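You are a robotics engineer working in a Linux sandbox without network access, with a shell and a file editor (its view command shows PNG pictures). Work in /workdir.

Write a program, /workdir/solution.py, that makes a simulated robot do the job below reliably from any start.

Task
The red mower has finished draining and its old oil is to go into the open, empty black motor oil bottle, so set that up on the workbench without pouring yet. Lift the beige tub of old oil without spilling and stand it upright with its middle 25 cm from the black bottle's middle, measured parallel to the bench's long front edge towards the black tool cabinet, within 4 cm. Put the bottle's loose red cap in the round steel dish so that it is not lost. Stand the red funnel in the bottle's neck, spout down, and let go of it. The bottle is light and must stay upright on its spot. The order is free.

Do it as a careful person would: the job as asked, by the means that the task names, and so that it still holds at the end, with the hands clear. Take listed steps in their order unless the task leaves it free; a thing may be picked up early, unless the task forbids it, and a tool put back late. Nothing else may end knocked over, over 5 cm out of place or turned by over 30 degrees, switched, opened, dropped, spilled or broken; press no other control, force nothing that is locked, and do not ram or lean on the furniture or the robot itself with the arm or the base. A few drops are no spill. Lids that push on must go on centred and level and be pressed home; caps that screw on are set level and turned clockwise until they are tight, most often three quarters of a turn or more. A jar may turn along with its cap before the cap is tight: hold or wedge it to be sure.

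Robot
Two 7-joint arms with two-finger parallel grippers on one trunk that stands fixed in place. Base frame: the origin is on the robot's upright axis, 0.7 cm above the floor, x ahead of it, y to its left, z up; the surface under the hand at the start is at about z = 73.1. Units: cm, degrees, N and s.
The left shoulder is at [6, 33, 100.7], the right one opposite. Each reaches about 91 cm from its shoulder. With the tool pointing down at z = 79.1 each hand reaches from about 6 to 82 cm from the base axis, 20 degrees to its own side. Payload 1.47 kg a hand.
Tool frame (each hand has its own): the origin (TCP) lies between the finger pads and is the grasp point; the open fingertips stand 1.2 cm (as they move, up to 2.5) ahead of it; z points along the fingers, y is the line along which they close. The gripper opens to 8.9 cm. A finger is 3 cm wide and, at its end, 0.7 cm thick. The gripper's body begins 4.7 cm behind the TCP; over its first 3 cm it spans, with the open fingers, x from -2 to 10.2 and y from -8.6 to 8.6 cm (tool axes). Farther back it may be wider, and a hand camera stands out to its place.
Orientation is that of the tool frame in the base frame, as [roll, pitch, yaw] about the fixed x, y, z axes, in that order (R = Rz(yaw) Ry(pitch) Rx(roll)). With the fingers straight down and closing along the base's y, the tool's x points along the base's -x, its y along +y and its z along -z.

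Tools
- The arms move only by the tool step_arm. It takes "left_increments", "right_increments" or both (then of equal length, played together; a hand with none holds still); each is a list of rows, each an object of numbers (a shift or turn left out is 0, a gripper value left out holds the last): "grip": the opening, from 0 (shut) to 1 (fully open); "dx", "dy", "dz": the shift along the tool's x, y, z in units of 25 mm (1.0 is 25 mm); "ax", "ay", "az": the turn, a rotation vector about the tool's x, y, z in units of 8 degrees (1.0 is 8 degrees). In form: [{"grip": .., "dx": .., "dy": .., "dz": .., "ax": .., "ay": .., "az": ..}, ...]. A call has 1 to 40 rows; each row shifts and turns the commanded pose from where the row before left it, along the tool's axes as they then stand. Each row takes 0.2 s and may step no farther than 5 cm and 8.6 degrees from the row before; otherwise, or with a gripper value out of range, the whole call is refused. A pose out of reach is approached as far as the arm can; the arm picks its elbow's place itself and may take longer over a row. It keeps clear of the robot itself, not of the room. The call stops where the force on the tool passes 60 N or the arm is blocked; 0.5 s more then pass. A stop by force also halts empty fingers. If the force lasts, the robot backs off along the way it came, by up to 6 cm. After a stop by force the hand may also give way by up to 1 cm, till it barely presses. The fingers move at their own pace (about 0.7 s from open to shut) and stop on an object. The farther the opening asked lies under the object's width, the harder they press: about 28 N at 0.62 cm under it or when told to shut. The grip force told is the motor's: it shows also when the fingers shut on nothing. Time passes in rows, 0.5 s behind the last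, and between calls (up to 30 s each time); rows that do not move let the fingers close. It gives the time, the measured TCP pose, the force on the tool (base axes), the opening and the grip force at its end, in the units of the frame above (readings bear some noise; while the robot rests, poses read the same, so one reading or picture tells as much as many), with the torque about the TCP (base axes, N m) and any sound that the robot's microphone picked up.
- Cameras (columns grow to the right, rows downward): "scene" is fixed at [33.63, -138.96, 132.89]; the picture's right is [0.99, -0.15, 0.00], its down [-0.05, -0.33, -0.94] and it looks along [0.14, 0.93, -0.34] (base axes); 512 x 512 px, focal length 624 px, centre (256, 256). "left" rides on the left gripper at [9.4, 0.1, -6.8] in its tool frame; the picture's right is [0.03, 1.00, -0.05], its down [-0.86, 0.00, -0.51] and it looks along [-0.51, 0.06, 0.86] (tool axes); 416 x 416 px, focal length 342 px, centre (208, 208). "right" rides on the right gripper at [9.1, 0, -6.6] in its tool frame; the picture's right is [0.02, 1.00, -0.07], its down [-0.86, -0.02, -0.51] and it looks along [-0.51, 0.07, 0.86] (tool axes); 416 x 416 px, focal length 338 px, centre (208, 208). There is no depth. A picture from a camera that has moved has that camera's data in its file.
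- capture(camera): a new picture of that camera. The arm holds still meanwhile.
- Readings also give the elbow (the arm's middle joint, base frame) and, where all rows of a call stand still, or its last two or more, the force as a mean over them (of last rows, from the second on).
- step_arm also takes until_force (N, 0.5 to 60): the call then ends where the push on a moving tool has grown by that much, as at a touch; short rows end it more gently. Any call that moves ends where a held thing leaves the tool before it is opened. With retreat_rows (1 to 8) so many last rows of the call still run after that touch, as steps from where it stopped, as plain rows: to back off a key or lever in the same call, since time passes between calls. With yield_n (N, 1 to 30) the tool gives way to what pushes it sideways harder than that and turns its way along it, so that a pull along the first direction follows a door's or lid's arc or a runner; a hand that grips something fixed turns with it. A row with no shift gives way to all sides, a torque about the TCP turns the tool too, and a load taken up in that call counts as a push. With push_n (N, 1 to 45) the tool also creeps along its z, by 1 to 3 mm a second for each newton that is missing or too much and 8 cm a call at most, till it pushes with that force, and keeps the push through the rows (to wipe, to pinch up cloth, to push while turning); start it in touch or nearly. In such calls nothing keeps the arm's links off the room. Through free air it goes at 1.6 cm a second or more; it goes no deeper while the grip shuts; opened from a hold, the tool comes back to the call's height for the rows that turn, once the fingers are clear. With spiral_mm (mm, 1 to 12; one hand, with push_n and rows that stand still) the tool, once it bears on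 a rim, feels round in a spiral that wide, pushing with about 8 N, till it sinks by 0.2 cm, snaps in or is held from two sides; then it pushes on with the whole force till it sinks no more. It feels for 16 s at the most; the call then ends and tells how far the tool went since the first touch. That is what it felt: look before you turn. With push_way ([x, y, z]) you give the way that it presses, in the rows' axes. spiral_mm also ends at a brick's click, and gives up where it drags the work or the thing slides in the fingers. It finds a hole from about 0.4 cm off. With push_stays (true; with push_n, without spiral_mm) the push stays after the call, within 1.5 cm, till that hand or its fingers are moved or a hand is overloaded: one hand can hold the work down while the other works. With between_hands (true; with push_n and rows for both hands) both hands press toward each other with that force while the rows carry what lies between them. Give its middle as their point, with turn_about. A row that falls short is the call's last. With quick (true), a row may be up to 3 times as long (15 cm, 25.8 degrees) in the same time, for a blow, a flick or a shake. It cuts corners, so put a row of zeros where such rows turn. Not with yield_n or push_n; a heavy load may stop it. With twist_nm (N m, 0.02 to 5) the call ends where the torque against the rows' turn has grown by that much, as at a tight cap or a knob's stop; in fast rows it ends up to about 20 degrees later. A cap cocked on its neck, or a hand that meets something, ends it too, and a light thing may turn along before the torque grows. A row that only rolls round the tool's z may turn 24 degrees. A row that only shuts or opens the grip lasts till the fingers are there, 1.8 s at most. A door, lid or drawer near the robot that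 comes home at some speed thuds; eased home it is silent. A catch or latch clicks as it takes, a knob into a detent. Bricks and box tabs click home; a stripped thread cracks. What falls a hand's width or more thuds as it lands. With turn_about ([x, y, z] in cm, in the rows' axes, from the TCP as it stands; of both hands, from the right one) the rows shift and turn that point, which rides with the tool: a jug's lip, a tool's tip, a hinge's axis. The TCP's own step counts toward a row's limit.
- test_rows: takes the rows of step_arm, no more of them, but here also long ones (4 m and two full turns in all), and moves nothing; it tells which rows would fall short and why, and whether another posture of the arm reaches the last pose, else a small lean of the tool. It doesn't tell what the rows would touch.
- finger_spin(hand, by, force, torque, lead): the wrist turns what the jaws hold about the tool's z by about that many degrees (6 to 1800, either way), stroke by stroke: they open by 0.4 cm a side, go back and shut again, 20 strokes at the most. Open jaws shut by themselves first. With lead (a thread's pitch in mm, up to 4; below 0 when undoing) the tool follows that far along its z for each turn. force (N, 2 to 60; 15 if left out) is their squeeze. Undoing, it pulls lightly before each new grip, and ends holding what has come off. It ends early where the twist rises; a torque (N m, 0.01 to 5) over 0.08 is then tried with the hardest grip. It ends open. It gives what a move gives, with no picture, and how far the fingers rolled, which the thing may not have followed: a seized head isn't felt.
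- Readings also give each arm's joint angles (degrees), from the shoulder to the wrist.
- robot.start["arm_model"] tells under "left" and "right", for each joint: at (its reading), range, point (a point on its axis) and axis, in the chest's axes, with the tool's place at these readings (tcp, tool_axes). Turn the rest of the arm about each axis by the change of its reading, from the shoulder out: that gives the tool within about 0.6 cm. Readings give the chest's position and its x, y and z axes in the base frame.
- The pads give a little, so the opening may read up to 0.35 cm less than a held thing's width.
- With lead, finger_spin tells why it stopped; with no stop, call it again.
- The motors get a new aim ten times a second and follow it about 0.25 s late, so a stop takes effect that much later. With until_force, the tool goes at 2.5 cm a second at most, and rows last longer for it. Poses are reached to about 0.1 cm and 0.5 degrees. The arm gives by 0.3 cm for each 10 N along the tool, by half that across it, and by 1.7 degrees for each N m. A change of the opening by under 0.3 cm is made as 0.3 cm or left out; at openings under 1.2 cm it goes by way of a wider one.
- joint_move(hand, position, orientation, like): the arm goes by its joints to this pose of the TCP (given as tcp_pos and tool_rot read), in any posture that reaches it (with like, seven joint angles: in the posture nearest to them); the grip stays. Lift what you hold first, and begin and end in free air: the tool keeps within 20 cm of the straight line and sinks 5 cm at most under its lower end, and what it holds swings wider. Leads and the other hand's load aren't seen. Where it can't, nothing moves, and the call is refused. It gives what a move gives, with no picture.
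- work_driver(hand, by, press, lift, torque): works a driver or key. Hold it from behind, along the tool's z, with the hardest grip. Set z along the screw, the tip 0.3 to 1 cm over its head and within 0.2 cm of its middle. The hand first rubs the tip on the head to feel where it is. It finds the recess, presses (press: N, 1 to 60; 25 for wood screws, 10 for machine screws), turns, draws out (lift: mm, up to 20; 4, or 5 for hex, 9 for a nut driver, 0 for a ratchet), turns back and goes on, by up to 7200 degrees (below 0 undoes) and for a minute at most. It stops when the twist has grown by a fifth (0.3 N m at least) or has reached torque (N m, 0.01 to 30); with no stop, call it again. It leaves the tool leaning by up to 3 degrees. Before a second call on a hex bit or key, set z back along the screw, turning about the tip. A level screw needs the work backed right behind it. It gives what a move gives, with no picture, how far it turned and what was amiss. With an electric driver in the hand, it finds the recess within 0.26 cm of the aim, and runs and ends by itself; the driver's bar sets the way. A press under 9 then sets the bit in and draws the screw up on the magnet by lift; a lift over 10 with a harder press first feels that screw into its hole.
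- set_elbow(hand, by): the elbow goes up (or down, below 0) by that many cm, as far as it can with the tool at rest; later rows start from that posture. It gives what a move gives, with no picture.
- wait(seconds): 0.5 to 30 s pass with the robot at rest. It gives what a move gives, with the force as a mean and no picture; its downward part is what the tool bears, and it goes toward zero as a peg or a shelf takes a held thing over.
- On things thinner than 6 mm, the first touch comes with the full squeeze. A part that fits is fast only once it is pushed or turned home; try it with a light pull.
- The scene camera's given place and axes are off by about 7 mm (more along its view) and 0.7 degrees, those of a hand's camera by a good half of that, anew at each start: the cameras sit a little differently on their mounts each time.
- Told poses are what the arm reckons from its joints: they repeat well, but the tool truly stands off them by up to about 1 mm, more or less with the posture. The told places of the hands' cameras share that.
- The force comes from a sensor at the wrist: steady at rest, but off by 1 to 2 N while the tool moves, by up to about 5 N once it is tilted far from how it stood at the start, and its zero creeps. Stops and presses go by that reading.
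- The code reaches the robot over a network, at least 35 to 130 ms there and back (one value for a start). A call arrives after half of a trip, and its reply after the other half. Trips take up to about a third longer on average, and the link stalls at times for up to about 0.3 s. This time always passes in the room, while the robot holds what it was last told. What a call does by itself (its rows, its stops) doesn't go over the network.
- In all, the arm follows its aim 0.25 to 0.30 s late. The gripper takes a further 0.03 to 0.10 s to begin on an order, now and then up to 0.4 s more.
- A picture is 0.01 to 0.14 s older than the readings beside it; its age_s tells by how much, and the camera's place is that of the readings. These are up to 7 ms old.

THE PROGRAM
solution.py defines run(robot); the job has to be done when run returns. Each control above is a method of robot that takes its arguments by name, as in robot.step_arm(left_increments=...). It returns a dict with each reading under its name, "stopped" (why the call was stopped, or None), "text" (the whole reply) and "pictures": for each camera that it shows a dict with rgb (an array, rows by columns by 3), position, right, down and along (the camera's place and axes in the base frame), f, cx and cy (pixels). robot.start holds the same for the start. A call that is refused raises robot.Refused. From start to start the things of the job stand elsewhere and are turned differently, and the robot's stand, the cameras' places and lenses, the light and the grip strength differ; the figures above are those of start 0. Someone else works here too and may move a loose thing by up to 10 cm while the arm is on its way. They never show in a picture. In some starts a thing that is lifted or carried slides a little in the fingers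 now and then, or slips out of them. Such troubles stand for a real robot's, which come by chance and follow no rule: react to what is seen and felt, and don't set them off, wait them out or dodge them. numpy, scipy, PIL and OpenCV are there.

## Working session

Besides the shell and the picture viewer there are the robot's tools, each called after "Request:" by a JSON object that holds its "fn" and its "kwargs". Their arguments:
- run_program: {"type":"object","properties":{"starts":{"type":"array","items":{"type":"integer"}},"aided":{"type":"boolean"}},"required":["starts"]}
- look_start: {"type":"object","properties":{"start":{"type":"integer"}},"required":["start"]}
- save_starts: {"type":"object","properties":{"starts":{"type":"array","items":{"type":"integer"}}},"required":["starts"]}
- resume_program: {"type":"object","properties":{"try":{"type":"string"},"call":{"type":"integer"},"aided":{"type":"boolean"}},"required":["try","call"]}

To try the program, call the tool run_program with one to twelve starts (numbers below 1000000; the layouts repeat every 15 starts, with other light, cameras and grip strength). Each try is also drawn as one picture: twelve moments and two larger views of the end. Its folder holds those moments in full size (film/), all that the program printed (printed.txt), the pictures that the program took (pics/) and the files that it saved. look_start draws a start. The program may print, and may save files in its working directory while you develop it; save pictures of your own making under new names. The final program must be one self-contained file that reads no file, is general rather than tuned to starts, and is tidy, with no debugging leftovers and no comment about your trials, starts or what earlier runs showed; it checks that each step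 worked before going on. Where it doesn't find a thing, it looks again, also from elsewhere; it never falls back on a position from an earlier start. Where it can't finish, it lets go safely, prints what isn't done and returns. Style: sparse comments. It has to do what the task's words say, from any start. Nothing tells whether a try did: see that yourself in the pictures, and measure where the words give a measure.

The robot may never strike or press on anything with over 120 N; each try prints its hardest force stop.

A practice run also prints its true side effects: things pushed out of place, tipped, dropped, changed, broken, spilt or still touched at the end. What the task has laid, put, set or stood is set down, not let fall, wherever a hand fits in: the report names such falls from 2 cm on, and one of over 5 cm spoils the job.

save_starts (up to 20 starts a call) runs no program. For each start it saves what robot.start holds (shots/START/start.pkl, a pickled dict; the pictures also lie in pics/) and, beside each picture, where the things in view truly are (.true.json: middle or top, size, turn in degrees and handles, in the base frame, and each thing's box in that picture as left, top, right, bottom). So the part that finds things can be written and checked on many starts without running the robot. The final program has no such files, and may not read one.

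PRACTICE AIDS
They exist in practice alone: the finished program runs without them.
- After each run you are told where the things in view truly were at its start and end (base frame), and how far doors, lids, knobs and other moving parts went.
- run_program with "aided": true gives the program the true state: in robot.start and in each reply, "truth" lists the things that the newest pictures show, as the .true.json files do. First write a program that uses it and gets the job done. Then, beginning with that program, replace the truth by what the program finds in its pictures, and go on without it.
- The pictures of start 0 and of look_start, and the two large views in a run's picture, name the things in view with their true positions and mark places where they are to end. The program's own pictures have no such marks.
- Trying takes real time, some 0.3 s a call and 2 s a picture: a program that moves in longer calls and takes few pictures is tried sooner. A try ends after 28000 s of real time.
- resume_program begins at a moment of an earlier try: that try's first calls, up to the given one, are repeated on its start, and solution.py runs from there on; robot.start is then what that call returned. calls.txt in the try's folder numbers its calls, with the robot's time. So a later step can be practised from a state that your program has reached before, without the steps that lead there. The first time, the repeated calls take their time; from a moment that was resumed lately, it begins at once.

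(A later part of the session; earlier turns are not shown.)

```bash
cd /workdir; cat dev/d_room.py dev/e_arm.py
```

```text
# ---------------------------------------------------------------- obstacles

def hand_spheres(opening):
    half, tip = opening / 2, fingertip(opening)
    finger = np.array([[-0.75, half + 0.4, tip - 0.75, 0.8], [0.75, half + 0.4, tip - 0.75, 0.8],
                       [0, half + 0.9, tip - 2.6, 1.5], [0, half + 1.8, -2.6, 2.1], [0, half / 2 + 3.8, -5.6, 2.5],
                       [0, 3, -10, 3.5]])
    body = [[9.3, 0, -7.6, 2.4], [6, 0, -10.3, 1.8], [-5.8, 0, -11.5, 2.8],
            [0, 0, -15, 4.6], [0, 0, -20, 4.6], [0, 0, -25, 5.0]]
    return np.vstack([finger, finger * [1, -1, 1, 1], body])


def placed(spheres, pose):
    return np.c_[pose[0] + spheres[:, :3] @ pose[1].T, spheres[:, 3]]


def rod(a, b, radius, count=6):
    return np.c_[np.linspace(a, b, count), np.full(count, radius)]


def sphere_gaps(spheres, others):
    return (cdist(spheres[:, :3], others[:, :3]) - others[:, 3]).min(1) - spheres[:, 3]


class Room:
    """The bench, the job's things on it and a height map of everything else."""

    def __init__(self, bench):
        self.bench, self.things = bench, {}
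        self.grid = bench.grid(0, 1.0)
        self.voxels = self.grid[:, :, None] + np.arange(0.5, 27)[:, None] * UP
        self.votes = np.zeros(self.voxels.shape, np.int16)
        self.seen, self.footprints = np.zeros((2,) + self.grid.shape[:-1], np.uint8)
        self.heights = self.field = None

    def spheres(self, name):
        thing = self.things[name]
        return bottle_spheres(thing, self.bench.rightward) if name == "bottle" else thing.spheres()

    def hull(self, name):
        if name == "bottle":
            return np.vstack([s[:3] + s[3] * corners(*[(-1, 1)] * 3) for s in self.spheres(name)])
        return self.things[name].rings(self.things[name].cover)

    def carve(self, views):
        """Space is empty where views look through it onto bare wood."""
        hulls = [self.hull(name) for name in self.things]
        for hull in hulls:
            cells = np.round(hull[:, 1::-1] - AREA[0, ::-1]).astype(np.int32)
            cv2.fillConvexPoly(self.footprints, cv2.convexHull(cells), 1)
        for view in views:
            pixels = np.moveaxis(np.indices(view.clear.shape)[::-1], 0, -1).astype(float)
            telling = view.clear * self.bench.holds(view.onto(pixels, self.bench.z), 0.5)
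            for hull in hulls:
                view.fill(telling, hull, 0)
            ballots = np.dstack([telling * view.bare, telling * view.foreign, telling])
            self.votes += sample(ballots, view.project(self.voxels)) > 0.5
            self.seen = np.minimum(self.seen + view.sees(self.grid), 2)
        bare, foreign, cast = np.moveaxis(self.votes, -1, 0)
        empty = bare > foreign // 3
        evidence = np.where(empty, foreign / 3 - bare, np.where(foreign >= np.maximum(2, 0.4 * cast), 1.0, -0.05))
        heights = np.pad(evidence, ((0, 0), (0, 0), (1, 0))).cumsum(2).argmax(2)
        ceiling = np.logical_and.accumulate(~empty | (np.arange(27) < heights[..., None]), axis=2).sum(2)
        heights = np.where(self.seen < 2, ceiling, np.minimum(ceiling, heights + np.clip(2 * heights - 7, 0, 6)))
        heights = ndimage.grey_opening(heights * self.bench.holds(self.grid, 0.5) * (self.footprints == 0), 2)
        self.heights = heights * (heights > 1)
        self.field = ndimage.distance_transform_edt(np.arange(50) >= self.heights[..., None]) - 0.7

    def solids(self, ignore=()):
        return [self.spheres(name) for name in self.things if name not in ignore]

    def gaps(self, spheres, solids):
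        """Free distance round each sphere, the bench top itself left aside."""
        centres, radii = spheres[:, :3], spheres[:, 3]
        cells = (centres - np.r_[AREA[0], self.bench.z + 0.5]).T
        depth, height = self.bench.depth(centres), centres[:, 2] - self.bench.z
        bottle = self.things.get("bottle")
        mower = np.maximum(MOWER_DEPTH * (bottle.scale if bottle else 0.95) - depth, MOWER_HEIGHT - height)
        gaps = np.minimum(ndimage.map_coordinates(self.field, cells, order=1, mode="nearest"), mower) - radii
        if bottle:
            offset = (centres - bottle.origin) @ self.bench.rightward
            tools = np.max([TOOLS_OFFSET - offset, TOOLS_DEPTH - depth, height - TOOLS_HEIGHT], axis=0)
            gaps = np.minimum(gaps, np.maximum(tools - radii, 1.5))
        return np.minimum(gaps, sphere_gaps(spheres, np.vstack(solids))) if solids else gaps


# ---------------------------------------------------------------- the arms

def shifted(pose, shift):
    return pose[0] + shift, pose[1]


def backed(pose, distance):
    return shifted(pose, -distance * pose[1][:, 2])


def turned(pose, rot, pivot):
    return pivot + rot @ (pose[0] - pivot), rot @ pose[1]


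def ranked(options, rate, enough=3.0, least=0.4):
    """Of (penalty, plan) options, yields plans with their clearance, by falling clearance less penalty."""
    waiting, rated = sorted(options, key=lambda option: -option[0]), []
    while waiting or rated:
        if rated and (not waiting or rated[-1][0] >= enough - waiting[-1][0]):
            yield rated.pop()[1:]
            continue
        penalty, plan = waiting.pop()
        margin = min(rate(plan), enough)
        if margin >= least:
            rated = sorted(rated + [(margin - penalty, plan, margin)], key=lambda entry: entry[0])


def choose(options, rate, enough=3.0, least=0.4):
    return next(ranked(options, rate, enough, least), (None, -np.inf))


class Link:
    """The robot's controls and its latest readings."""

    def __init__(self, robot):
        self.robot, self.state = robot, robot.start

    def call(self, control, **arguments):
        try:
            self.state = getattr(self.robot, control)(**arguments)
        except self.robot.Refused as refusal:
            raise Refused(f"a move was refused ({refusal})") from None
        return self.state


class Arm:
    """One arm's readings, pictures and clearance-checked moves."""

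    def __init__(self, link, hand):
        self.link, self.hand = link, hand
        self.chain, self.camera = Chain(link.state, hand), Camera(hand)
        self.tour = [(np.array(pos, float), downward(yaw, lean)) for pos, yaw, lean in SURVEY[hand]]
        self.home = self.tour[-1]
        self.parked = self.chain.posture(*self.home)
        self.other = self.room = self.load = self.lost = None

    def reading(self, name):
        return np.array(self.link.state[f"{self.hand}_{name}"], float)

    @property
    def pose(self):
        return self.reading("tcp_pos"), Rotation.from_euler("xyz", self.reading("tool_rot"), degrees=True).as_matrix()

    @property
    def joints(self):
        return self.reading("joint angles")

    @property
    def opening(self):
        return float(self.reading("opening"))

    @property
    def held(self):
        return self.load.carried(self.pose)

    def look(self):
        picture = self.link.robot.capture(camera=self.hand)["pictures"][self.hand]
        return View(picture, self.camera, self.pose, self.opening)

    def grip(self, opening):
        if abs(opening - self.opening) > 0.2:
            self.link.call("step_arm", **{f"{self.hand}_increments": [{"grip": min(1.0, opening / FULL_OPENING)}]})

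    def check(self, reply):
        """Whether a move ended at an expected touch; raises if it went wrong."""
        stopped = reply["stopped"] or ""
        if self.load and ("left the tool" in stopped or self.opening < 0.1):
            self.lost, self.load = self.held, None
            raise Failed("it slipped out of the fingers")
        if "as much as was asked" in stopped:
            return True
        if stopped or "out of reach" in reply["text"]:
            raise Failed(f"the {self.hand} arm fell short ({stopped or 'out of reach'})")
        return False

    def move(self, *poses, step=4.0, swivel=8.0, gentle=False, **options):
        rows = as_rows(route([self.pose, *poses], step, swivel, gentle))
        return any(self.check(self.link.call("step_arm", **{f"{self.hand}_increments": rows[i:i + 40]}, **options))
                   for i in range(0, len(rows), 40))

    def jump(self, pose, like):
        euler = Rotation.from_matrix(pose[1]).as_euler("xyz", degrees=True)
        self.check(self.link.call("joint_move", hand=self.hand, position=pose[0].tolist(), orientation=euler.tolist(),
                                  like=like.tolist()))

    def parts(self, q, opening):
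        """Spheres round the hand, the forearm and the upper arm with its column."""
        pos, rot, joints, axes = self.chain.forward(q)
        elbow = joints[4] + axes[4] * ((joints[3] - joints[4]) @ axes[4])
        upper = np.vstack([rod(joints[0], joints[2], 6.0), rod(joints[0], joints[0] - 28 * UP, 7.0)])
        return (pos, rot), placed(hand_spheres(opening), (pos, rot)), rod(joints[4], elbow, 6.0), upper

    def clearance(self, postures, opening, load=None, ignore=()):
        """The least free distance round arm and load; a load is forgiven what it touches at first."""
        other = self.other
        solids = self.room.solids(ignore) + [[np.r_[other.chain.shoulder, 13.0]]]
        solids += other.parts(other.joints if other.load else other.parked, FULL_OPENING)[1:]
        least, spheres, poses = np.inf, [], []
        for q in postures:
            pose, hand, forearm, upper = self.parts(q, opening)
            body = np.vstack([hand[hand[:, 3] > 1], forearm])
            least = min(least, sphere_gaps(hand, upper).min(), 3 * (body[:, 2] - body[:, 3] - self.room.bench.z).min(),
                        self.chain.slack(q) / 4)
            spheres += [hand, forearm]
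            poses.append(pose)
        if load:
            balls = load.spheres()
            cargo = np.array([placed(balls, pose) for pose in poses])
            gaps = self.room.gaps(np.vstack(cargo), solids).reshape(len(poses), -1)
            pardon = np.maximum(0, 2 - gaps[0] - 0.2 * np.linalg.norm((cargo - cargo[0])[..., :2], axis=-1))
            least = min(least, (gaps + pardon).min())
        return min(least, self.room.gaps(np.vstack(spheres), solids).min())

    def postures(self, poses, q=None):
        """Joint angles along straight legs, or None where the arm cannot follow them."""
        q = self.chain.posture(*poses[0]) if q is None else q
        found = []
        for pose in route(poses, 2.5, 9):
            before, q = q, None if q is None else self.chain.solve(*pose, q)
            if q is None or q[3] < 25 or np.abs(q - before).max() > 30:
                return None
            found.append(q)
        return found

    def margin(self, poses, opening, load=None, ignore=(), q=None):
        postures = self.postures(poses, q)
        return self.clearance(postures, opening, load, ignore) if postures else -np.inf

    def exits(self, pose, q, opening, wanted):
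        """Clear ways from a pose out into free air, shortest first, each with its last joint angles."""
        bench, (pos, rot) = self.room.bench, pose
        need = min(wanted, self.clearance([q], opening, self.load) - 1 / wanted)
        plumb = matrix(swing(rot[:, 2], -UP)) @ rot
        inwards = level(self.chain.shoulder - pos)
        endings = [(0, rot)]
        if angle(rot[:, 2], -UP) > 15:
            endings.append((0, plumb))
        if np.linalg.norm(inwards) > 55:
            endings.append((0.2 * inwards, plumb))
        found = []
        for height, depth in ((26 if self.load else 18, 70), (30, 44), (38, 38), (46, 32), (52, 22)):
            back = -bench.inward * max(0, bench.depth(pos) - depth)
            rise = max(0, bench.z + height - pos[2])
            firsts = UP * min(rise, 14), -8 * rot[:, 2], UP * rise, back, 0 * UP
            for (draw, last), first in product(endings, firsts):
                legs = [pose, shifted(pose, first), (pos + back + draw + UP * rise, last)]
                postures = self.postures(legs, q)
                if postures and abs(postures[-1][5]) < 118 and self.clearance(postures, opening, self.load) >= need:
                    legs[1:] = [b for a, b in zip(legs, legs[1:]) if len(route([a, b])) > 1]
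                    found.append((legs, postures[-1]))
                    break
        return found

    def ways(self, goal, opening):
        """Yields clear ways to a pose, lowest first: straight legs, then joint angles to swing to and more legs."""
        start, q, end = self.pose, self.joints, self.chain.posture(*goal)
        if end is None:
            return
        if self.room is None:
            yield [], end, [goal]
            return
        straight = self.postures([start, goal], q)
        if straight and np.abs(straight[-1] - end)[3:].max() < 12:
            need = min(2.5, self.clearance([q, end], opening, self.load) - 0.4)
            if self.clearance(straight, opening, self.load) >= need:
                yield [goal], None, []
        for wanted in (2.5, 1.0):
            pairs = product(*(enumerate(self.exits(*ends, opening, wanted)) for ends in ((start, q), (goal, end))))
            for (_, (out, a)), (_, (down, b)) in sorted(pairs, key=lambda pair: pair[0][0] + pair[1][0]):
                sweep = np.linspace(a, b, int(np.abs(b - a).max() / 6) + 3)
                if self.clearance(sweep, opening, self.load) >= wanted + 1:
                    yield out[1:], b, down[::-1]

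    def can_go(self, goal, opening):
        return any(self.ways(goal, opening))

    def level_way(self, start, span, lifts, load, ignore=(), q=None):
        """Legs on which a load is lifted as little as may be and taken along span, round what is in the way."""
        sideways = np.cross(UP, span) / (np.linalg.norm(span) + 1e-6)
        options = []
        for lift, share, offset in product(lifts, (0.1, 0.5, 0.9), (0, -4, 4, -8, 8, -14, 14, -22, 22)):
            corner = share * span + offset * sideways
            detour = np.linalg.norm(corner) + np.linalg.norm(span - corner) - np.linalg.norm(span)
            if self.room.bench.holds(load.carried(start).origin + corner, load.radius) if offset else share == 0.5:
                stops = [0 * span, corner, span] if offset else [0 * span, span]
                legs = [shifted(start, stop + lift * UP) for stop in stops]
                options.append((0.04 * detour + 0.6 * (lift - lifts[0]), legs))
        arrived = load.carried(shifted(start, span + lifts[-1] * UP)).spheres()
        enough = min(3.0, self.margin([start], 4.0, load, ignore, q),
                     self.room.gaps(arrived, self.room.solids(ignore)).min())
        return choose(options, lambda legs: self.margin([start] + legs, 4.0, load, ignore, q),
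                      max(enough, 1.0), np.clip(enough - 0.3, -1.5, 0.4))[0]

    def carry(self, legs, gentle=False):
        if legs is None:
            raise Failed("there is no clear way for the load")
        self.move(*legs, step=2, swivel=6, gentle=gentle)

    def set_down(self, drop, force):
        """Lowers the load by about that much, till it is felt to stand."""
        goal = shifted(self.pose, -drop * UP)
        for _ in range(3):
            touched = self.move(shifted(goal, -0.6 * UP), step=0.3, until_force=force)
            if not touched or self.pose[0][2] < goal[0][2] + 2:
                break

    def travel(self, goal):
        if not self.other.load:
            self.other.park()
        self.go(goal)

    def go(self, goal):
        for skip in (0, 2, 5):
            for out, q, down in islice(self.ways(goal, self.opening), skip, skip + 1):
                with suppress(Refused):
                    self.move(*out, gentle=bool(self.load))
                    if down:
                        self.jump(down[0], q)
                    self.move(*down[1:], gentle=bool(self.load))
                    return
        raise Failed(f"the {self.hand} arm has no clear way")

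    def park(self):
        if np.linalg.norm(self.pose[0] - self.home[0]) > 1:
            self.go(self.home)

    def viewpoints(self, target, distance, leans, ignore=()):
        """Poses from which the camera has a clear sight of a point, with their joint angles."""
        solids = self.room.solids(ignore)
        if self.other.load:
            solids += self.other.parts(self.other.joints, self.other.opening)[1:3]
        for yaw, lean in product(range(0, 360, 30), leans):
            rot = downward(yaw, lean)
            sight = rot @ LINE_OF_SIGHT
            pose = target - distance * sight - rot @ LENS, rot
            if self.room.gaps(rod(target - 9 * sight, target - distance * sight, 0, 12), solids).min() > 2.5:
                q = self.chain.posture(*pose)
                if q is not None and self.clearance([q], FULL_OPENING) > 4:
                    yield pose, q
```

```bash
cd /workdir; sed -n 1,300p dev/f_job.py
```

```text
# ---------------------------------------------------------------- the job

FINDERS = {"bottle": find_neck, "funnel": find_funnel, "cap": find_cap, "dish": find_dish, "tub": find_tub}
TUB_DISTANCE = 25.0
STANDOFF = 8.0
STAGES = np.linspace(0, 1, 5)
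NUDGES = [0 * UP] + [0.4 * heading(yaw) for yaw in (135, 315, 45, 225)]

Grasp = namedtuple("Grasp", "arm pose opening widths then", defaults=(None,))


def confirmed(check):
    with suppress(Failed):
        return check()
    return False


def tipping(pose, funnel, turns, shift, lift):
    """The way on which a held funnel is lifted, then shifted while it goes through these turns."""
    return [shifted(turned(pose, rot, funnel.middle),
                    share * shift + (funnel.bottom + lift - funnel.turned(rot, funnel.middle).bottom) * UP)
            for rot, share in zip(turns, STAGES)]


def sight_funnel(arm, views):
    """Measures how the funnel sits in the hand; raises unless it is still held well."""
    funnel, (pos, rot) = arm.held, arm.pose
    now = funnel.fitted(views, (0.7, 0.7, 0.7, 0.15, 0), WIDE_SEARCH)
    if now.support < 0.55:
        tilted = [funnel.turned(matrix(swing(funnel.axis, rot[:, 2]) * share), pos) for share in STAGES]
        now = best_supported([f.at(f.origin + 1.8 * rot[:, 2]).fitted(views, (1, 1, 1, 0.3, 0), WIDE_SEARCH)
                              for f in tilted], 0.55)
    if now:
        arm.load = now.relative(arm.pose)
    if not now or angle(now.axis, rot[:, 2]) < 12:
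        raise Failed("the funnel does not sit right in the fingers")


class Job:
    def __init__(self, robot):
        link = Link(robot)
        self.arms = left, right = [Arm(link, hand) for hand in HANDS]
        left.other, right.other = right, left
        self.bench = self.room = self.tab = None
        self.known = {}
        self.setbacks = self.clings = 0
        self.chance = np.random.default_rng(0)

    def ranked(self, options, rate, **limits):
        """After setbacks the preferences are shuffled a little, so that another plan gets its turn."""
        doubt = 0.4 * min(self.setbacks, 4)
        return ranked([(penalty + doubt * self.chance.random(), plan) for penalty, plan in options], rate, **limits)

    # ------------------------------------------------------------ looking

    def look_round(self):
        views = []
        for arm in self.arms:
            for pose in () if arm.load else arm.tour:
                with suppress(Failed):
                    arm.travel(pose)
                    arm.grip(FULL_OPENING)
                    views.append(arm.look())
        return views

    def look_at(self, target, name, distance=42.0, leans=(-18, 0, 12)):
        """Yields pictures of a point, each from another side."""
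        options = []
        for farther, flatter in ((0, 0), (9, 6), (-6, -8), (16, 16)):
            if len(options) < 3:
                options += [(arm, *option) for arm in self.arms if not arm.load
                            for option in arm.viewpoints(target, distance + farther, np.add(leans, flatter), [name])]
        while options:
            arm, pose, _ = options.pop(np.argmin([np.abs(q - a.joints).max() + apart(p[0], a.pose[0]) * 3
                                                  for a, p, q in options]))
            try:
                arm.travel(pose)
            except Failed:
                options = options[::2][1:]
                continue
            arm.grip(FULL_OPENING)
            yield arm.look()
            options = [o for o in options if angle(o[1][1] @ LINE_OF_SIGHT, pose[1] @ LINE_OF_SIGHT) > 28]

    def note(self, name, thing):
        self.known[name] = self.room.things[name] = thing
        return thing

    def survey(self):
        views = self.look_round()
        self.bench = bench = Bench(views, calibrate(views, {arm.hand: arm.camera for arm in self.arms}))
        self.room = Room(bench)
        self.take_stock(views)
        self.room.carve(views)
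        for arm in self.arms:
            arm.room = self.room
        for depth, side in product((35, 15, 48), (0, 25, -25)):
            if len(self.known) == len(FINDERS):
                return
            spot = (bench.front + depth) * bench.inward + side * bench.rightward + (bench.z + 8) * UP
            views += islice(self.look_at(spot, None, 46), 2)
            self.take_stock(views)
            self.room.carve(views[-2:])

    def take_stock(self, views):
        for name, find in FINDERS.items():
            thing = self.known.get(name) or find(views, self.bench)
            if thing:
                self.note(name, thing)

    def recall(self, name):
        return self.known.get(name) or self.locate(name)

    def locate(self, name):
        """Finds a thing anew: first round its last place, then all over the bench."""
        known, views, found = self.known.get(name), [], None
        for view in islice(self.look_at(known.middle, name), 4) if known else ():
            views = views[-1:] + [view]
            found = len(views) > 1 and FINDERS[name](views, self.bench, known, known.middle)
            if found:
                break
        if not found:
            views = self.look_round()
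            found = FINDERS[name](views, self.bench, known)
        if not found:
            if name in ("cap", "funnel"):
                self.room.things.pop(name, None)
            raise Failed(f"the {name} was not found")
        if name == "funnel":
            self.tab = found.tab(views)
        return self.note(name, found)

    # ------------------------------------------------------------ handling

    def pick(self, name, grasps):
        """Takes hold of a thing, once a look from just before the grasp shows it where the plan has it."""
        for _ in range(5):
            thing = self.locate(name)
            grasp = next((g for g in grasps(thing) if g.arm.can_go(backed(g.pose, STANDOFF), g.opening)), None)
            if grasp is None:
                raise Failed(f"there is no room to handle the {name}")
            arm = grasp.arm
            arm.grip(grasp.opening)
            arm.travel(backed(grasp.pose, STANDOFF))
            now = thing.fitted([arm.look()], (0.5, 0.5, 0.02, 0.05 * (thing.axis[2] < 0.9), 0))
            if now.support > 0.6 and apart(now.origin, thing.origin) < 0.7 and angle(now.axis, thing.axis) < 6:
                break
        else:
            raise Failed(f"the {name} does not stay where it is seen")
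        pose = shifted(turned(grasp.pose, matrix(swing(thing.axis, now.axis)), thing.origin), now.origin - thing.origin)
        if not arm.move(pose, step=0.5, until_force=6):
            arm.grip(0)
            if grasp.widths[0] < arm.opening < grasp.widths[1]:
                arm.load = now.relative(arm.pose)
                del self.room.things[name]
                return grasp
        arm.grip(grasp.opening)
        arm.move(backed(pose, STANDOFF), step=2)
        raise Failed(f"the grasp at the {name} missed")

    def release(self, arm, name, opening, standoff=STANDOFF):
        self.note(name, arm.held)
        arm.load = None
        arm.grip(opening)
        arm.move(backed(arm.pose, standoff), step=1.5)

    def let_go(self, name):
        """Puts down whatever a hand still holds, or notes where it was lost and draws the hand back."""
        for arm in self.arms:
            with suppress(Failed):
                if arm.load:
                    self.put_aside(arm, name)
            if arm.load:
                arm.lost, arm.load = arm.held, None
            if arm.lost:
                lost, arm.lost = arm.lost, None
                self.note(name, lost.at(lost.origin + (self.bench.z - lost.bottom) * UP))
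                with suppress(Failed):
                    arm.grip(arm.opening + 3)
                    arm.move(backed(arm.pose, STANDOFF), step=2)

    def put_aside(self, arm, name):
        if name == "funnel" and np.linalg.norm(arm.load.tip) > 9:
            self.turn_on_side(arm)
        drop = arm.held.bottom - self.bench.z
        spots = [np.array([x, y, 0.0]) for x, y in product(range(-24, 25, 6), repeat=2)]
        spot, _ = choose([(0.05 * np.linalg.norm(s), s) for s in spots if self.bench.holds(arm.held.middle + s, 8)],
                         lambda s: arm.margin([arm.pose, shifted(arm.pose, s), shifted(arm.pose, s - drop * UP)],
                                              arm.opening, arm.load, q=arm.joints), least=-1)
        if spot is not None:
            arm.move(shifted(arm.pose, spot), shifted(arm.pose, spot - max(drop - 6, 0) * UP), step=2, gentle=True)
        arm.set_down(arm.held.bottom - self.bench.z, 10 if name == "tub" else 3)
        self.release(arm, name, arm.opening + 2.5)

    # ------------------------------------------------------------ the cap

    def cap_grasps(self, cap):
        grip = level(cap.origin) + (cap.bottom + 2.8) * UP
        to_dish = level(self.known["dish"].origin - grip) + Dish.floor * UP
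        yaws = range(0, 360, 20) if abs(cap.axis[2]) > 0.7 else bearing(cap.axis) + np.arange(0, 360, 90)
        options = []
        for arm, yaw, lean, off in product(self.arms, yaws, (0, 20, -20, 40, -40), (0, 0.8, -0.8)):
            pose = grip + 0.35 * bool(lean) * UP + off * heading(yaw), downward(yaw, lean)
            penalty = 0.03 * abs(lean) + 2 * abs(off) + 0.01 * apart(grip + to_dish, arm.chain.shoulder)
            options.append((penalty, Grasp(arm, pose, 6.5, (1.6, 4.6))))

        def rate(grasp):
            ends = grasp.pose, shifted(grasp.pose, to_dish)
            if not grasp.arm.postures(ends):
                return -np.inf
            return min(grasp.arm.margin([backed(pose, STANDOFF + 4), pose], grasp.opening, ignore=ignore)
                       for pose, ignore in zip(ends, (["cap"], ["cap", "dish"])))

        return (grasp for grasp, _ in self.ranked(options, rate) if self.cap_way(grasp.arm, grasp.pose, cap))

    def cap_way(self, arm, pose, cap, q=None):
        """Legs that take the cap over the dish, rising to its rim only near it."""
        dish, load = self.known["dish"], cap.relative(pose)
        lifts = dish.origin[2] + 1.5 - cap.bottom + np.array([0, 6, 14, 22])
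        legs = arm.level_way(pose, level(dish.origin - cap.origin), lifts, load, ["cap", "dish"], q)
        low = legs and [shifted(p, -2.6 * ramp(apart(p[0], legs[-1][0]), 11, 17) * UP) for p in route(legs, 1.8)]
        return low if low and arm.margin([pose] + low, 4.0, load, ["cap", "dish"], q) > 1 else legs

    def stow_cap(self):
        dish = self.locate("dish")
        arm = self.pick("cap", self.cap_grasps).arm
        for _ in range(3):
            arm.carry(self.cap_way(arm, arm.pose, arm.held, arm.joints))
            if agreement([arm.look()], "bare", dish.rings(((3, -1.5), (5.5, -1.5)))).mean() > 0.14:
                with suppress(Failed):
                    dish = self.locate("dish")
            if apart(dish.origin, arm.held.origin) < 2:
                arm.set_down(arm.held.bottom - self.bench.z - Dish.floor * dish.scale, 3)
                return self.release(arm, "cap", arm.opening + 1.5, 12)
        raise Failed("the dish does not stay where it is seen")

    def cap_stowed(self):
        dish, cap = self.recall("dish"), self.recall("cap")
        if apart(cap.origin, dish.origin) > 20:
            return False
        views = list(islice(self.look_at(dish.origin, "dish", 36, (-18, 0)), 2))
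        dish = self.note("dish", find_dish(views, self.bench, dish, dish.origin) or dish)
        grid = self.bench.grid(Dish.floor + 1.5, 0.4, dish.origin, 8)
        red = band_mean(agreement(views, "red", grid), 0, 1.0, 0.4) * (apart(grid, dish.origin) < 5)
        for spot in peaks(red, grid, 0.6, 1):
            return bool(self.note("cap", cap.at(spot)))
        return False

    # ------------------------------------------------------------ the funnel

    def funnel_grasps(self, funnel):
        if funnel.axis[2] < 0.3:
            yield from self.rim_grasps(funnel)
        yield from self.spout_grasps(funnel)

    def rest_spots(self, funnel):
        """Roomy places to lay the funnel down, well back from the edge, each with a penalty."""
        grid = self.bench.grid(3.0, 3.0).reshape(-1, 3)
        grid = grid[self.bench.holds(grid, 13) & (grid[:, 0] < 62) & (np.abs(grid[:, 1]) < 48)]
        room = self.room.gaps(np.c_[grid, np.zeros(len(grid))], self.room.solids(["funnel"]))
        penalty = (0.2 * np.maximum(15 - room, 0) + 0.12 * np.maximum(27 - self.bench.depth(grid), 0)
                   + 0.03 * apart(grid, funnel.middle))
        spots = []
        for i in np.argsort(penalty):
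            if len(spots) < 5 and all(apart(grid[i], spot) > 7 for _, spot in spots):
                spots.append((penalty[i] - penalty.min(), grid[i] - 3.0 * UP))
        return spots

    def turn_on_side(self, arm):
        """Takes a funnel held by its rim over a free spot, turned as it will lie there, the hand on top."""
        load, options = arm.load, []
        for (penalty, spot), yaw in product(self.rest_spots(arm.held), range(0, 360, 30)):
            laid = load.lying(spot, yaw)
            rot = frame(laid.axis, UP) @ frame(load.axis, -load.origin).T
            options.append((penalty, (laid.origin - rot @ load.origin, rot)))
        for pose, _ in ranked(options, lambda pose: arm.margin([backed(pose, STANDOFF), pose], 4.5, load)):
            if arm.can_go(shifted(pose, 6 * UP), arm.opening):
                return arm.travel(shifted(pose, 6 * UP))

    def spout_holds(self, funnel):
        if funnel.axis[2] > 0.7:
            for yaw in range(0, 360, 20):
                rot = matrix(swing(UP, funnel.axis)) @ downward(yaw, 52)
                off = 90 if self.tab is None else angle(self.tab, heading(yaw))
                yield 0.015 * max(0, abs(off - 85) - 30), (funnel.along(9.9) - 0.8 * rot[:, 2], rot)
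        else:
            for flip, lean, aside in product((0, 180), (0, 20, 38, -10), (0, 20, -20)):
                rot = turn(level(funnel.axis), aside) @ downward(bearing(funnel.axis) + flip, lean if flip else -lean)
                grip = funnel.along(9.0) - 1.3 * rot[:, 2] + (0.012 * abs(lean) + 0.025 * abs(aside)) * UP
                yield 0.02 * abs(lean) + 0.05 * abs(aside), (grip, rot)

    def spout_grasps(self, funnel):
        """Holds on the spout, each with the way on which the funnel is then laid on its side, mouth free."""
        def grasp(arm, pose, spot, twist, lift):
            tilt = max(0, angle(funnel.axis, -UP) - 76)
            over = pose[1][:, 1] if tilt > 95 else swing(funnel.axis, -UP)
            turns = [turn(UP, twist * share) @ turn(over, tilt * share) for share in STAGES]
            way = tipping(pose, funnel, turns, level(spot - funnel.middle), lift)
```

```bash
cd /workdir; sed -n 300,570p dev/f_job.py
```

```text
            way = tipping(pose, funnel, turns, level(spot - funnel.middle), lift)
            way.append(shifted(way[-1], (self.bench.z + 3 - funnel.bottom - lift) * UP))
            return Grasp(arm, pose, 5.0, (0.9, 2.6), way)

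        def rate(plan):
            q, arm, pose, spot = plan[:4]
            way, load = grasp(*plan[1:]).then, funnel.relative(pose)
            down = shifted(way[-1], -2.5 * UP)
            carrying = arm.postures([pose, *way, down], q)
            if not carrying:
                return -np.inf
            margin = min(arm.margin([down, backed(down, STANDOFF)], 4.5, None, ["funnel"], carrying[-1]),
                         arm.clearance(carrying, 1.7, load, ["funnel"]),
                         3 - 0.03 * (np.abs(carrying)[:, 2].max() - 50))
            if margin > 0:
                laid = funnel.lying(spot, bearing(load.carried(down).axis))
                pinches = islice(self.rim_options(laid, None), 4)
                margin = min(margin, choose(pinches, lambda pinch: self.rim_margin(laid, pinch))[1])
            return margin

        holds = []
        for arm, (penalty, pose) in product(self.arms, self.spout_holds(funnel)):
            reaching = arm.postures([backed(pose, STANDOFF), pose])
            margin = min(3.0, arm.clearance(reaching, 5.0, None, ["funnel"])) if reaching else 0
            if margin > 0.4:
                penalty += 3 - margin + 0.02 * max(0, apart(pose[0], arm.chain.shoulder) - 50)
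                holds.append((penalty, (reaching[-1], arm, pose)))
        plans = list(product(holds, self.rest_spots(funnel), (0, -45, 45, -90, 90, -150, 150)))
        for lift in (3, 12, 24):
            options = [(penalty + far + 0.006 * abs(twist), (*hold, spot, twist, lift))
                       for (penalty, hold), (far, spot), twist in plans]
            for plan, _ in self.ranked(sorted(options, key=lambda option: option[0])[:300], rate):
                yield grasp(*plan[1:])

    def rim_options(self, funnel, tab):
        """Pinches of the wall near the rim's top, elsewhere after a cling, each with a way to turn the spout down."""
        top = frame(funnel.axis, UP - [0.01, 0, 0])[:, 1]
        slope = np.radians(Funnel.slope)
        turns = [matrix(swing(funnel.axis, -UP) * share) for share in STAGES]
        escapes = [(draw * level(funnel.axis), 3) for draw in (0, 8, -8, 18)]
        escapes += [(-back * self.bench.inward, lift) for back, lift in ((0, 12), (15, 24))]
        for (shift, lift), round_by, flip in product(escapes, (0, -20, 20, -40, 40, -60, 60, -80, 80), (1, -1)):
            out = turn(funnel.axis, round_by + 12 * self.clings) @ top
            if tab is None or angle(out, tab) > 38:
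                rot = frame(np.cos(slope) * funnel.axis - np.sin(slope) * out, flip * out)
                pose = funnel.along(0.3) + (Funnel.radius * funnel.scale - 0.1) * out + 0.3 * rot[:, 2], rot
                way = tipping(pose, funnel, turns, shift, lift)
                penalty = 0.02 * abs(round_by) + 0.05 * (np.linalg.norm(shift) + lift - 3)
                yield from ((penalty, Grasp(arm, pose, 3.6, (0.25, 1.5), way)) for arm in self.arms)

    def rim_margin(self, funnel, grasp):
        arm, load = grasp.arm, funnel.relative(grasp.pose)
        reaching = arm.postures([backed(grasp.pose, STANDOFF), grasp.pose])
        if not reaching or not self.bench.holds(load.carried(grasp.then[-1]).middle, 4):
            return -np.inf
        return min(arm.clearance(reaching, grasp.opening, None, ["funnel"]),
                   arm.margin([grasp.pose] + grasp.then, 1.0, load, ["funnel"], reaching[-1]))

    def rim_grasps(self, funnel):
        options = list(self.rim_options(funnel, self.tab))
        at_neck = {}

        def rate(grasp):
            load = funnel.relative(grasp.pose)
            key = grasp.arm.hand, load.origin[1] > 0
            if key not in at_neck:
                at_neck[key] = next((margin for _, margin in self.over_neck(grasp.arm, load)), -np.inf)
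            return min(at_neck[key], self.rim_margin(funnel, grasp))

        return (grasp for grasp, _ in self.ranked(options, rate))

    def aimed(self, pose, load, height):
        """The pose near this one that holds the funnel upright, its tip that high over the bottle's mouth."""
        rot = matrix(swing(pose[1] @ load.axis, -UP)) @ pose[1]
        return self.known["bottle"].origin + height * UP - rot @ load.tip, rot

    def over_neck(self, arm, load):
        """Poses from which to lower the funnel into the neck, with their clearance."""
        def rate(pose):
            seated = shifted(pose, -10 * UP)
            legs = shifted(pose, 3 * UP), seated, backed(seated, STANDOFF)
            return arm.margin(legs, 3.0, ignore=["funnel", "bottle"])

        upright = self.aimed(arm.pose, load, 0)
        return self.ranked([(0.004 * abs(twist), self.aimed(turned(upright, turn(UP, twist), upright[0]), load, 5.0))
                            for twist in range(-180, 180, 20)], rate, enough=5.0)

    def line_up(self, arm):
        """Brings the held funnel's tip over the neck; gives the arms that have both in sight."""
        for _ in range(3):
            sight_funnel(arm, [arm.look()])
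            pose = next((pose for pose, _ in self.over_neck(arm, arm.load) if arm.can_go(pose, arm.opening)), None)
            if pose is None:
                raise Failed("there is no room over the bottle")
            arm.travel(pose)
            neck = self.known["bottle"]
            side = list(islice(self.look_at(neck.origin + 2 * UP, "bottle", 32, (18, 32)), 1))
            views = [arm.look()] + side
            sight_funnel(arm, views)
            now = neck.fitted(views, (0.4, 0.4, 0.03, 0, 0), (0.6, 0.3, 0.2))
            if now.support < 0.5 or apart(now.origin, neck.origin) > 0.7:
                arm.move(shifted(arm.pose, 4 * UP))
                arm.go(shifted(arm.pose, 22 * unit(level(arm.home[0] - neck.origin))))
                self.locate("bottle")
                continue
            self.note("bottle", now)
            return [arm] + [arm.other] * len(side)
        raise Failed("the bottle does not stay where it is seen")

    def insert(self, arm, eyes, nudge):
        """Lowers the spout into the neck, nudged off the aim by this much; tells whether the cone came to rest."""
        def lower(height, **options):
            return arm.move(shifted(self.aimed(arm.pose, arm.load, height), nudge), **options)

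        mouth = self.known["bottle"].origin
        lower(2.6, step=1.5)
        sight_funnel(arm, [eye.look() for eye in eyes])
        lower(2.2, step=1)
        if lower(-0.2, step=0.25, until_force=2.5):
            return False
        sight_funnel(arm, [eye.look() for eye in eyes])
        if apart(arm.held.tip, mouth) > 1.0:
            return False
        for _ in range(3):
            lower(-5.6, step=0.25, until_force=2.5)
            if mouth[2] - arm.held.tip[2] > 3.7:
                return True
        return False

    def leave_funnel(self, arm, eyes):
        """Lets go of the seated funnel; if it clings to a finger, takes hold of it again."""
        pose, load, seated = arm.pose, arm.load, arm.held
        self.release(arm, "funnel", 2.6, 2.5)
        cone = Cone(seated.origin + UP, seated.axis, seated.scale)
        cone = cone.fitted([eye.look() for eye in eyes], (1, 1, 1, 0.15, 0), WIDE_SEARCH)
        if cone.support < 0.5 or cone.origin[2] < seated.origin[2] + 1.2:
            arm.move(backed(pose, STANDOFF), step=1.5)
            return True
        arm.move(shifted(pose, 0.5 * UP), step=1)
        arm.grip(0)
        arm.load = load
        del self.room.things["funnel"]
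        return False

    def stand_funnel(self, arm):
        eyes = self.line_up(arm)
        for nudge in NUDGES:
            seated = self.insert(arm, eyes, nudge)
            if seated and self.leave_funnel(arm, eyes):
                return
            arm.move(shifted(arm.pose, (self.known["bottle"].origin[2] + 4 - arm.held.tip[2]) * UP), step=1.5)
            if seated:
                self.clings += 1
                raise Failed("it clings to a finger")
        raise Failed("the spout does not go into the neck")

    def seat_funnel(self):
        self.locate("bottle")
        for _ in range(3):
            grasp = self.pick("funnel", self.funnel_grasps)
            arm = grasp.arm
            arm.carry(grasp.then)
            if arm.held.axis[2] < -0.9:
                return self.stand_funnel(arm)
            arm.set_down(3.0, 3)
            self.release(arm, "funnel", 4.5)
        raise Failed("the funnel's rim cannot be reached")

    def funnel_seated(self):
        neck, funnel, views = self.recall("bottle"), self.recall("funnel"), []
        if apart(funnel.tip, neck.origin) > 6:
            return False
        for view in islice(self.look_at(neck.origin + 4 * UP, "funnel", 36, (10, 25)), 3):
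            views.append(view)
            cone = len(views) > 1 and find_seated_funnel(views, self.bench, funnel, neck)
            if cone:
                throat = level(cone.along(7.7)) + neck.origin[2] * UP
                self.note("bottle", neck if apart(throat, neck.origin) < 1 else neck.at(throat))
                self.note("funnel", funnel.at(cone.origin, cone.axis))
                return True
        self.known["funnel"] = funnel.at(level(neck.origin) + self.bench.z * UP, UP)
        return False

    # ------------------------------------------------------------ the tub

    def tub_goal(self, tub):
        """The asked place, given up by a little where something stands too near."""
        goal = level(self.recall("bottle").origin) + TUB_DISTANCE * self.bench.rightward + tub.origin[2] * UP
        options = [(0.0, goal)]
        options += [(0.4 * far, goal + far * heading(yaw)) for far in (1.2, 2.4) for yaw in range(0, 360, 45)]
        solids = self.room.solids(["tub"])
        return choose(options, lambda spot: self.room.gaps(tub.at(spot).spheres(), solids).min(), 1.5, -np.inf)[0]

    def tub_grasps(self, tub):
        to_goal = self.tub_goal(tub) - tub.origin
        options = []
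        for arm, side, flip, lean in product(self.arms, range(0, 360, 20), (90, -90), (0, -12, 12, -24, 24, -36, 36)):
            rim = tub.origin + Tub.wall * tub.scale * heading(side)
            pose = backed((rim, downward(side + flip, lean)), 0.025 * abs(lean) - 1.1)
            reach = max(apart(pose[0] + shift, arm.chain.shoulder) for shift in (0, to_goal))
            if reach < 88:
                options.append((0.05 * abs(lean) + 0.04 * max(0, reach - 66), Grasp(arm, pose, 3.6, (0.2, 1.4))))

        def rate(grasp):
            ends = grasp.pose, shifted(grasp.pose, to_goal)
            if not grasp.arm.postures([shifted(pose, 4 * UP) for pose in ends]):
                return -np.inf
            return min(grasp.arm.margin([backed(pose, STANDOFF), pose], grasp.opening, ignore=["tub"]) for pose in ends)

        return (grasp for grasp, _ in self.ranked(options, rate) if self.tub_way(grasp.arm, grasp.pose, tub))

    def tub_way(self, arm, pose, tub, q=None):
        return arm.level_way(pose, self.tub_goal(tub) - tub.origin, (3.5, 7.0), tub.relative(pose), ["tub"], q)

    def place_tub(self):
        arm = self.pick("tub", self.tub_grasps).arm
        height = arm.pose[0][2]
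        arm.carry(self.tub_way(arm, arm.pose, arm.held, arm.joints), gentle=True)
        arm.set_down(arm.pose[0][2] - height, 9)
        self.release(arm, "tub", 3.6)

    def tub_placed(self):
        return apart(self.locate("tub").origin, self.recall("bottle").origin + TUB_DISTANCE * self.bench.rightward) < 3

    # ------------------------------------------------------------ all of it

    def achieve(self, name, act, done):
        """Does a step till a look shows it done; otherwise gives what stood in the way."""
        for self.setbacks in range(6):
            trouble = "it did not stay there"
            try:
                act()
            except Exception as failure:
                trouble = failure
                self.let_go(name)
            if confirmed(done):
                return None
        return trouble

    def work(self):
        """Does the steps, then goes over them once more; gives what is left undone."""
        steps = {"the cap is not in the dish": ("cap", self.stow_cap, self.cap_stowed),
                 "the funnel does not stand in the bottle": ("funnel", self.seat_funnel, self.funnel_seated),
                 "the tub does not stand at its place": ("tub", self.place_tub, self.tub_placed)}
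        for step in steps.values():
            self.achieve(*step)
        troubles = {complaint: self.achieve(name, act, done) for complaint, (name, act, done) in steps.items()
                    if not confirmed(done)}
        return [f"{complaint}: {trouble}" for complaint, trouble in troubles.items() if trouble]


def run(robot):
    job = Job(robot)
    try:
        job.survey()
        undone = job.work()
    except Exception as failure:
        undone = [f"the job was given up: {failure}"]
    for arm in job.arms:
        with suppress(Failed):
            arm.park()
    for line in undone:
        print("Not done:", line)
```

```bash
cd /workdir; cat dev/z_log.py dev/off.py dev/t30.py dev/t15.py dev/sh.py dev/ed.py dev/mk.sh dev/fails.sh
```

```text
# ---- practice-only logging
import pickle as _pk, builtins as _b, time as _t, traceback as _tb
_L = dict(shots=[], truth={}, n=0, depth=0, time=0, tag="")
np.set_printoptions(precision=2, suppress=True, linewidth=200)
def _log(*a):
    with open("log.txt", "a") as f: _b.print("%3d %5.1f " % (_L["n"], _L["time"]) + " " * _L["depth"], *a, file=f)
def _truth(r):
    t = r.get("truth")
    if isinstance(t, dict): t = t["things"]
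    for x in t or []:
        if x["name"] == "lid" and max(x["size"]) > 5.2: continue
        _L["truth"][x["name"]] = x
    return t
def _show(x):
    if isinstance(x, Solid): return "%s(%s %s k%.2f s%.2f)" % (type(x).__name__, x.origin, x.axis, x.scale, x.support)
    if isinstance(x, Grasp): return "Grasp(%s %s z%s then=%s)" % (x.arm.hand, x.pose[0], x.pose[1][:, 2], bool(x.then))
    if isinstance(x, Arm): return x.hand + (" holds " + _show(x.held) + (" tip %s" % x.held.tip if isinstance(x.load, Funnel) else "") if x.load else "")
    if isinstance(x, (str, bool, int, type(None), np.bool_)): return str(x)
    if isinstance(x, float): return "%.2f" % x
    if isinstance(x, np.ndarray) and x.size <= 3: return str(x)
    return "."
_call = Link.call
def _call2(self, control, **kw):
    try: r = _call(self, control, **kw)
    except Failed as e:
        _log("REFUSED", control, e); raise
    _L["n"] += 1; _L["time"] = r["time_s"]
    h = kw.get("hand") or ("left" if "left_increments" in kw else "right")
    extra = {k: v for k, v in r.items() if k not in self.robot.start and "allow a turn" not in k and "stopped" not in k and "mean" not in k}
    rows = kw.get(h + "_increments", [])
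    _log("~", control[:5], h[0], rows[0] if len(rows) == 1 and "grip" in rows[0] else len(rows), r[h + "_tcp_pos"], "F", r[h + "_force"], "o", r[h + "_opening"], "q", np.round(r[h + "_joint angles"]).astype(int).tolist(), ("STOP " + r["stopped"][:90]) if r["stopped"] else "", str(extra)[:200] if extra else "")
    return r
Link.call = _call2
def _look(self):
    r = self.link.robot.capture(camera=self.hand); _L["n"] += 1
    pic = dict(r["pictures"][self.hand], camera=self.hand, tag=_L["tag"], truth=_truth(r), poses={self.hand: self.pose}, opening={self.hand: self.opening}, n=_L["n"])
    _L["shots"].append(pic); _log("~ look", self.hand[0], "#%d" % (len(_L["shots"]) - 1))
    return View(r["pictures"][self.hand], self.camera, self.pose, self.opening)
Arm.look = _look
_NAMES = dict(funnel="funnel", cap="lid", tub="plastic tub", dish="steel parts dish", bottle="motor oil bottle")
def _wrap(name, fn):
    def inner(self, *a, **k):
        quiet = name in ("note", "sight_funnel")
        if not quiet: _log(">", name, *map(_show, a))
        _L["depth"] += 1; old = _L["tag"]; _L["tag"] = old if old == "survey" else name; t = _t.process_time()
        try: r = fn(self, *a, **k)
        except Failed as e:
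            if not getattr(e, "told", 0): _log("FAILED", name, e)
            e.told = 1; raise
        except Exception as e:
            if not getattr(e, "told", 0): _log("FAILED CRASH", name, _tb.format_exc())
            e.told = 1; raise
        finally: _L["depth"] -= 1; _L["tag"] = old
        x = _L["truth"].get(_NAMES.get(a[0])) if name == "note" else _L["truth"].get("funnel") if name == "sight_funnel" else None
        if r is not None and name != "locate" and _show(r) != "." or quiet:
            _log("<", name, _show(a[0] if name == "sight_funnel" else r), "%.1fs" % (_t.process_time() - t), ("TRUE", x["centre"], x["tilt"]) if x else "")
        return r
    return inner
for _n, _f in list(vars(Job).items()):
    if callable(_f) and not _n.startswith("_") and _n not in ("ranked", "tipping", "spout_holds", "cap_way", "tub_way", "tub_goal", "funnel_grasps", "recall", "over_neck", "look_at", "rim_options", "rim_margin", "uprighting", "aimed", "rest_spots", "laying"):
        setattr(Job, _n, _wrap(_n, _f))
_sf = _wrap('sight_funnel', lambda s, *a, f=sight_funnel: f(*a))
def sight_funnel(*a): return _sf(None, *a)
_init = Job.__init__
def _init2(self, robot):
    _init(self, robot); _L["job"] = self
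Job.__init__ = _init2
_run = run
def run(robot):
    try: _run(robot)
    finally:
        j = _L["job"]
        _pk.dump(dict(start=robot.start, shots=_L["shots"], cal=({a.hand: (a.camera.mount, a.camera.gain) for a in j.arms}, j.bench and j.bench.z)), open("shots.pkl", "wb"))
import glob,pickle,time,sys,os
for f in sorted(glob.glob('/workdir/dev/[a-h]_*.py')): exec(compile(open(f).read(),f,'exec'))
from mont import mont
np.set_printoptions(precision=2,suppress=True,linewidth=200)
OLD=['006_start0']+[f'007_start{s}' for s in (1,2,3,4,5,6,7,9,10,12)]
RUNS=[f'00{8+(s>7)}_start{s}' for s in range(15)]
def load(run,cal=True):
    D=pickle.load(open(f'/workdir/runs/{run}/shots.pkl','rb'))
    mounts={h:Camera(h) for h in HANDS}
    cf=f'/workdir/my/cal_{run}.pkl'; z=None
    if cal and os.path.exists(cf): mounts,z=pickle.load(open(cf,'rb'))
    if cal and 'cal' in D:
        z=D['cal'][1]
        for h in HANDS: mounts[h].mount,mounts[h].gain=D['cal'][0][h]
    V=[];T={}
    for s in D['shots']:
        h=s['camera']
        for x in s.get('truth') or []:
            if x['name']=='lid' and x['size'][0]>5: continue
            T[x['name']]=x
        if h=='scene': continue
        v=View(s,mounts[h],s['poses'][h],s['opening'][h]); v.tag=s['tag']; v.pose=s['poses'][h]; v.truth=dict(T); v.all=s.get('truth'); V.append(v)
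    return V,mounts,z
def tagged(V,*t): return [v for v in V if v.tag in t]
from off import *
import re
for run in sorted(os.listdir('../runs')):
    if not os.path.exists(f'../runs/{run}/shots.pkl') or run<'012': continue
    try: V,m,z=load(run)
    except Exception as e: print(run,e); continue
    if z is None: continue
    log=open(f'../runs/{run}/log.txt').read().split('\n')
    dish=None; out=[]
    for l in log:
        k=re.search(r'note Dish\(\[(.*?)\] .* k([\d.]+) s([\d.]+)',l)
        if k: dish=Dish(np.array(k[1].split(),float),UP,float(k[2])); out.append('s'+k[3])
        k=re.search(r'look . #(\d+)',l)
        if k and V[int(k[1])].tag=='stow_cap':
            v=V[int(k[1])]
            t=v.truth.get('steel parts dish')
            b=agreement([v],'bare',dish.rings(((3,-1.5),(5.5,-1.5)))).mean()
            grid=level_grid(dish.origin[2],0.3,dish.origin[:2]-22,dish.origin[:2]+22)
            rs=ring_scores([v],grid,Dish.radius*dish.scale+np.array([-.5,-.1]),0.3).max(0)
            near=apart(grid,dish.origin)<0.7
            far=(apart(grid,dish.origin)>2)&(apart(grid,dish.origin)<11)
            out.append('[#%s moved %.1f bare %.2f ring %.2f far %.2f]'%(k[1],apart(np.array(t['centre']),dish.origin),b,rs[near].max(),rs[far].max()))
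    print(run,*out)
from t7 import *
class Fake:
    class Refused(Exception): pass
    def __init__(s,start): s.start=dict(start)
def mkjob(run):
    V,m,z=load(run); S=tagged(V,'survey')
    J=Job(Fake(pickle.load(open(f'/workdir/runs/{run}/shots.pkl','rb'))['start']))
    J.bench=Bench(S,z); J.room=Room(J.bench); J.take_stock(S); J.room.carve(S)
    for a in J.arms: a.room=J.room; put(a,a.home)
    J.tab=J.known['funnel'].tab(S)
    return J,S
def put(a,pose,q=None):
    st=a.link.state; st[a.hand+'_tcp_pos']=pose[0]; st[a.hand+'_tool_rot']=Rotation.from_matrix(pose[1]).as_euler('xyz',degrees=True); st[a.hand+'_joint angles']=a.chain.posture(*pose) if q is None else q
def desc(g): return g and '%s yaw%d lean%d'%(g.arm.hand[0],bearing(-matrix(swing(g.pose[1][:,2],-UP))@g.pose[1][:,0]),angle(g.pose[1][:,2],-UP))
def plan_all(J):
    out=[]; ok=True
    for n,f in (('cap',J.cap_grasps),('funnel',J.funnel_grasps),('funnel',J.funnel_grasps),('tub',J.tub_grasps)):
        t=time.process_time(); g=next((g for g in f(J.known[n]) if g.arm.can_go(backed(g.pose,STANDOFF),g.opening)),None); out.append('| %s %.1fs'%(desc(g),time.process_time()-t))
        F=J.known['funnel']; ok&=bool(g)
        if n=='cap' and g:
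            C=J.known['cap']; D=J.known['dish']; w=J.cap_way(g.arm,g.pose,C)
            out.append('h%.0f'%(w[-1][0][2]-g.pose[0][2]) if w else 'NOCARRY'); ok&=bool(w); J.note('cap',C.at(D.origin-UP))
        if n=='funnel' and g and g.opening>4:
            l=F.relative(g.pose).carried(g.then[-1]); out.append('to %s hd %d'%(np.round(l.middle-F.middle)[:2].astype(int),bearing(l.axis))); J.note(n,F.lying(level(l.middle)+J.bench.z*UP,bearing(l.axis))); J.tab=None
        elif n=='funnel':
            if g:
                a=g.arm; u=[g.pose]+g.then; put(a,u[-1],a.postures([backed(g.pose,8)]+u)[-1]); a.load=F.relative(g.pose); del J.room.things['funnel']
                t=time.process_time(); p=next((p for p in J.over_neck(a,a.load) if a.can_go(p[0],1)),None); out.append('neck m%.1f %.1fs'%(p[1],time.process_time()-t) if p else 'NONECK'); ok&=bool(p)
                a.load=None; put(a,a.home)
            J.note(n,F.at(J.known['bottle'].origin+7.5*UP,-UP))
        if n=='tub' and g:
            T=J.known['tub']; w=J.tub_way(g.arm,g.pose,T); out.append('legs%d h%.1f m%.1f'%(len(w)-1,w[0][0][2]-g.pose[0][2],g.arm.margin(w,4,T.relative(g.pose),['tub'])))
    return ok,out
if __name__=='__main__':
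  for run in [RUNS[int(i)] for i in sys.argv[1:]] or RUNS:
    J,S=mkjob(run); print(run[9:],*plan_all(J)[1])
from t5 import *
# usage: sh.py size run:idx,idx ...
n=int(sys.argv[1]); ims=[]
for a in sys.argv[2:]:
    run,idx=a.split(':'); V,m,z=load(run)
    for i in idx.split(','):
        im=cv2.resize((np.clip(V[int(i)].rgb*V[int(i)].camera.gain/255,0,1)**0.7*255).astype(np.uint8),(n,n),interpolation=cv2.INTER_AREA)
        cv2.putText(im,run[9:]+'#'+i,(2,12),0,0.4,(255,255,0)); ims.append(im)
k=1250//n; show([ims[i:i+k] for i in range(0,len(ims),k)])
def sub(f,*pairs):
    s=open(f).read()
    for a,b in zip(pairs[::2],pairs[1::2]):
        assert s.count(a)==1,(f,a,s.count(a))
        s=s.replace(a,b)
    open(f,'w').write(s)
def cut(f,a,b,new):
    s=open(f).read(); assert s.count(a)==1,(a,s.count(a)); i=s.index(a); j=s.index(b,i+1) if b else len(s)
    open(f,'w').write(s[:i]+new+s[j:])
#!/bin/sh
cd /workdir; cat dev/[a-h]_*.py > solution.py; [ "$1" = final ] || cat dev/z_log.py >> solution.py; python3 -c "import solution"; wc -l solution.py
#!/bin/sh
for d in /workdir/runs/$1_*; do echo "== $(basename $d)"; grep -E "FAILED|REFUSED|(stowed|seated|placed) False|heard|thud" $d/log.txt | sed 's/  */ /g' | cut -c1-${2:-130}; done
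```

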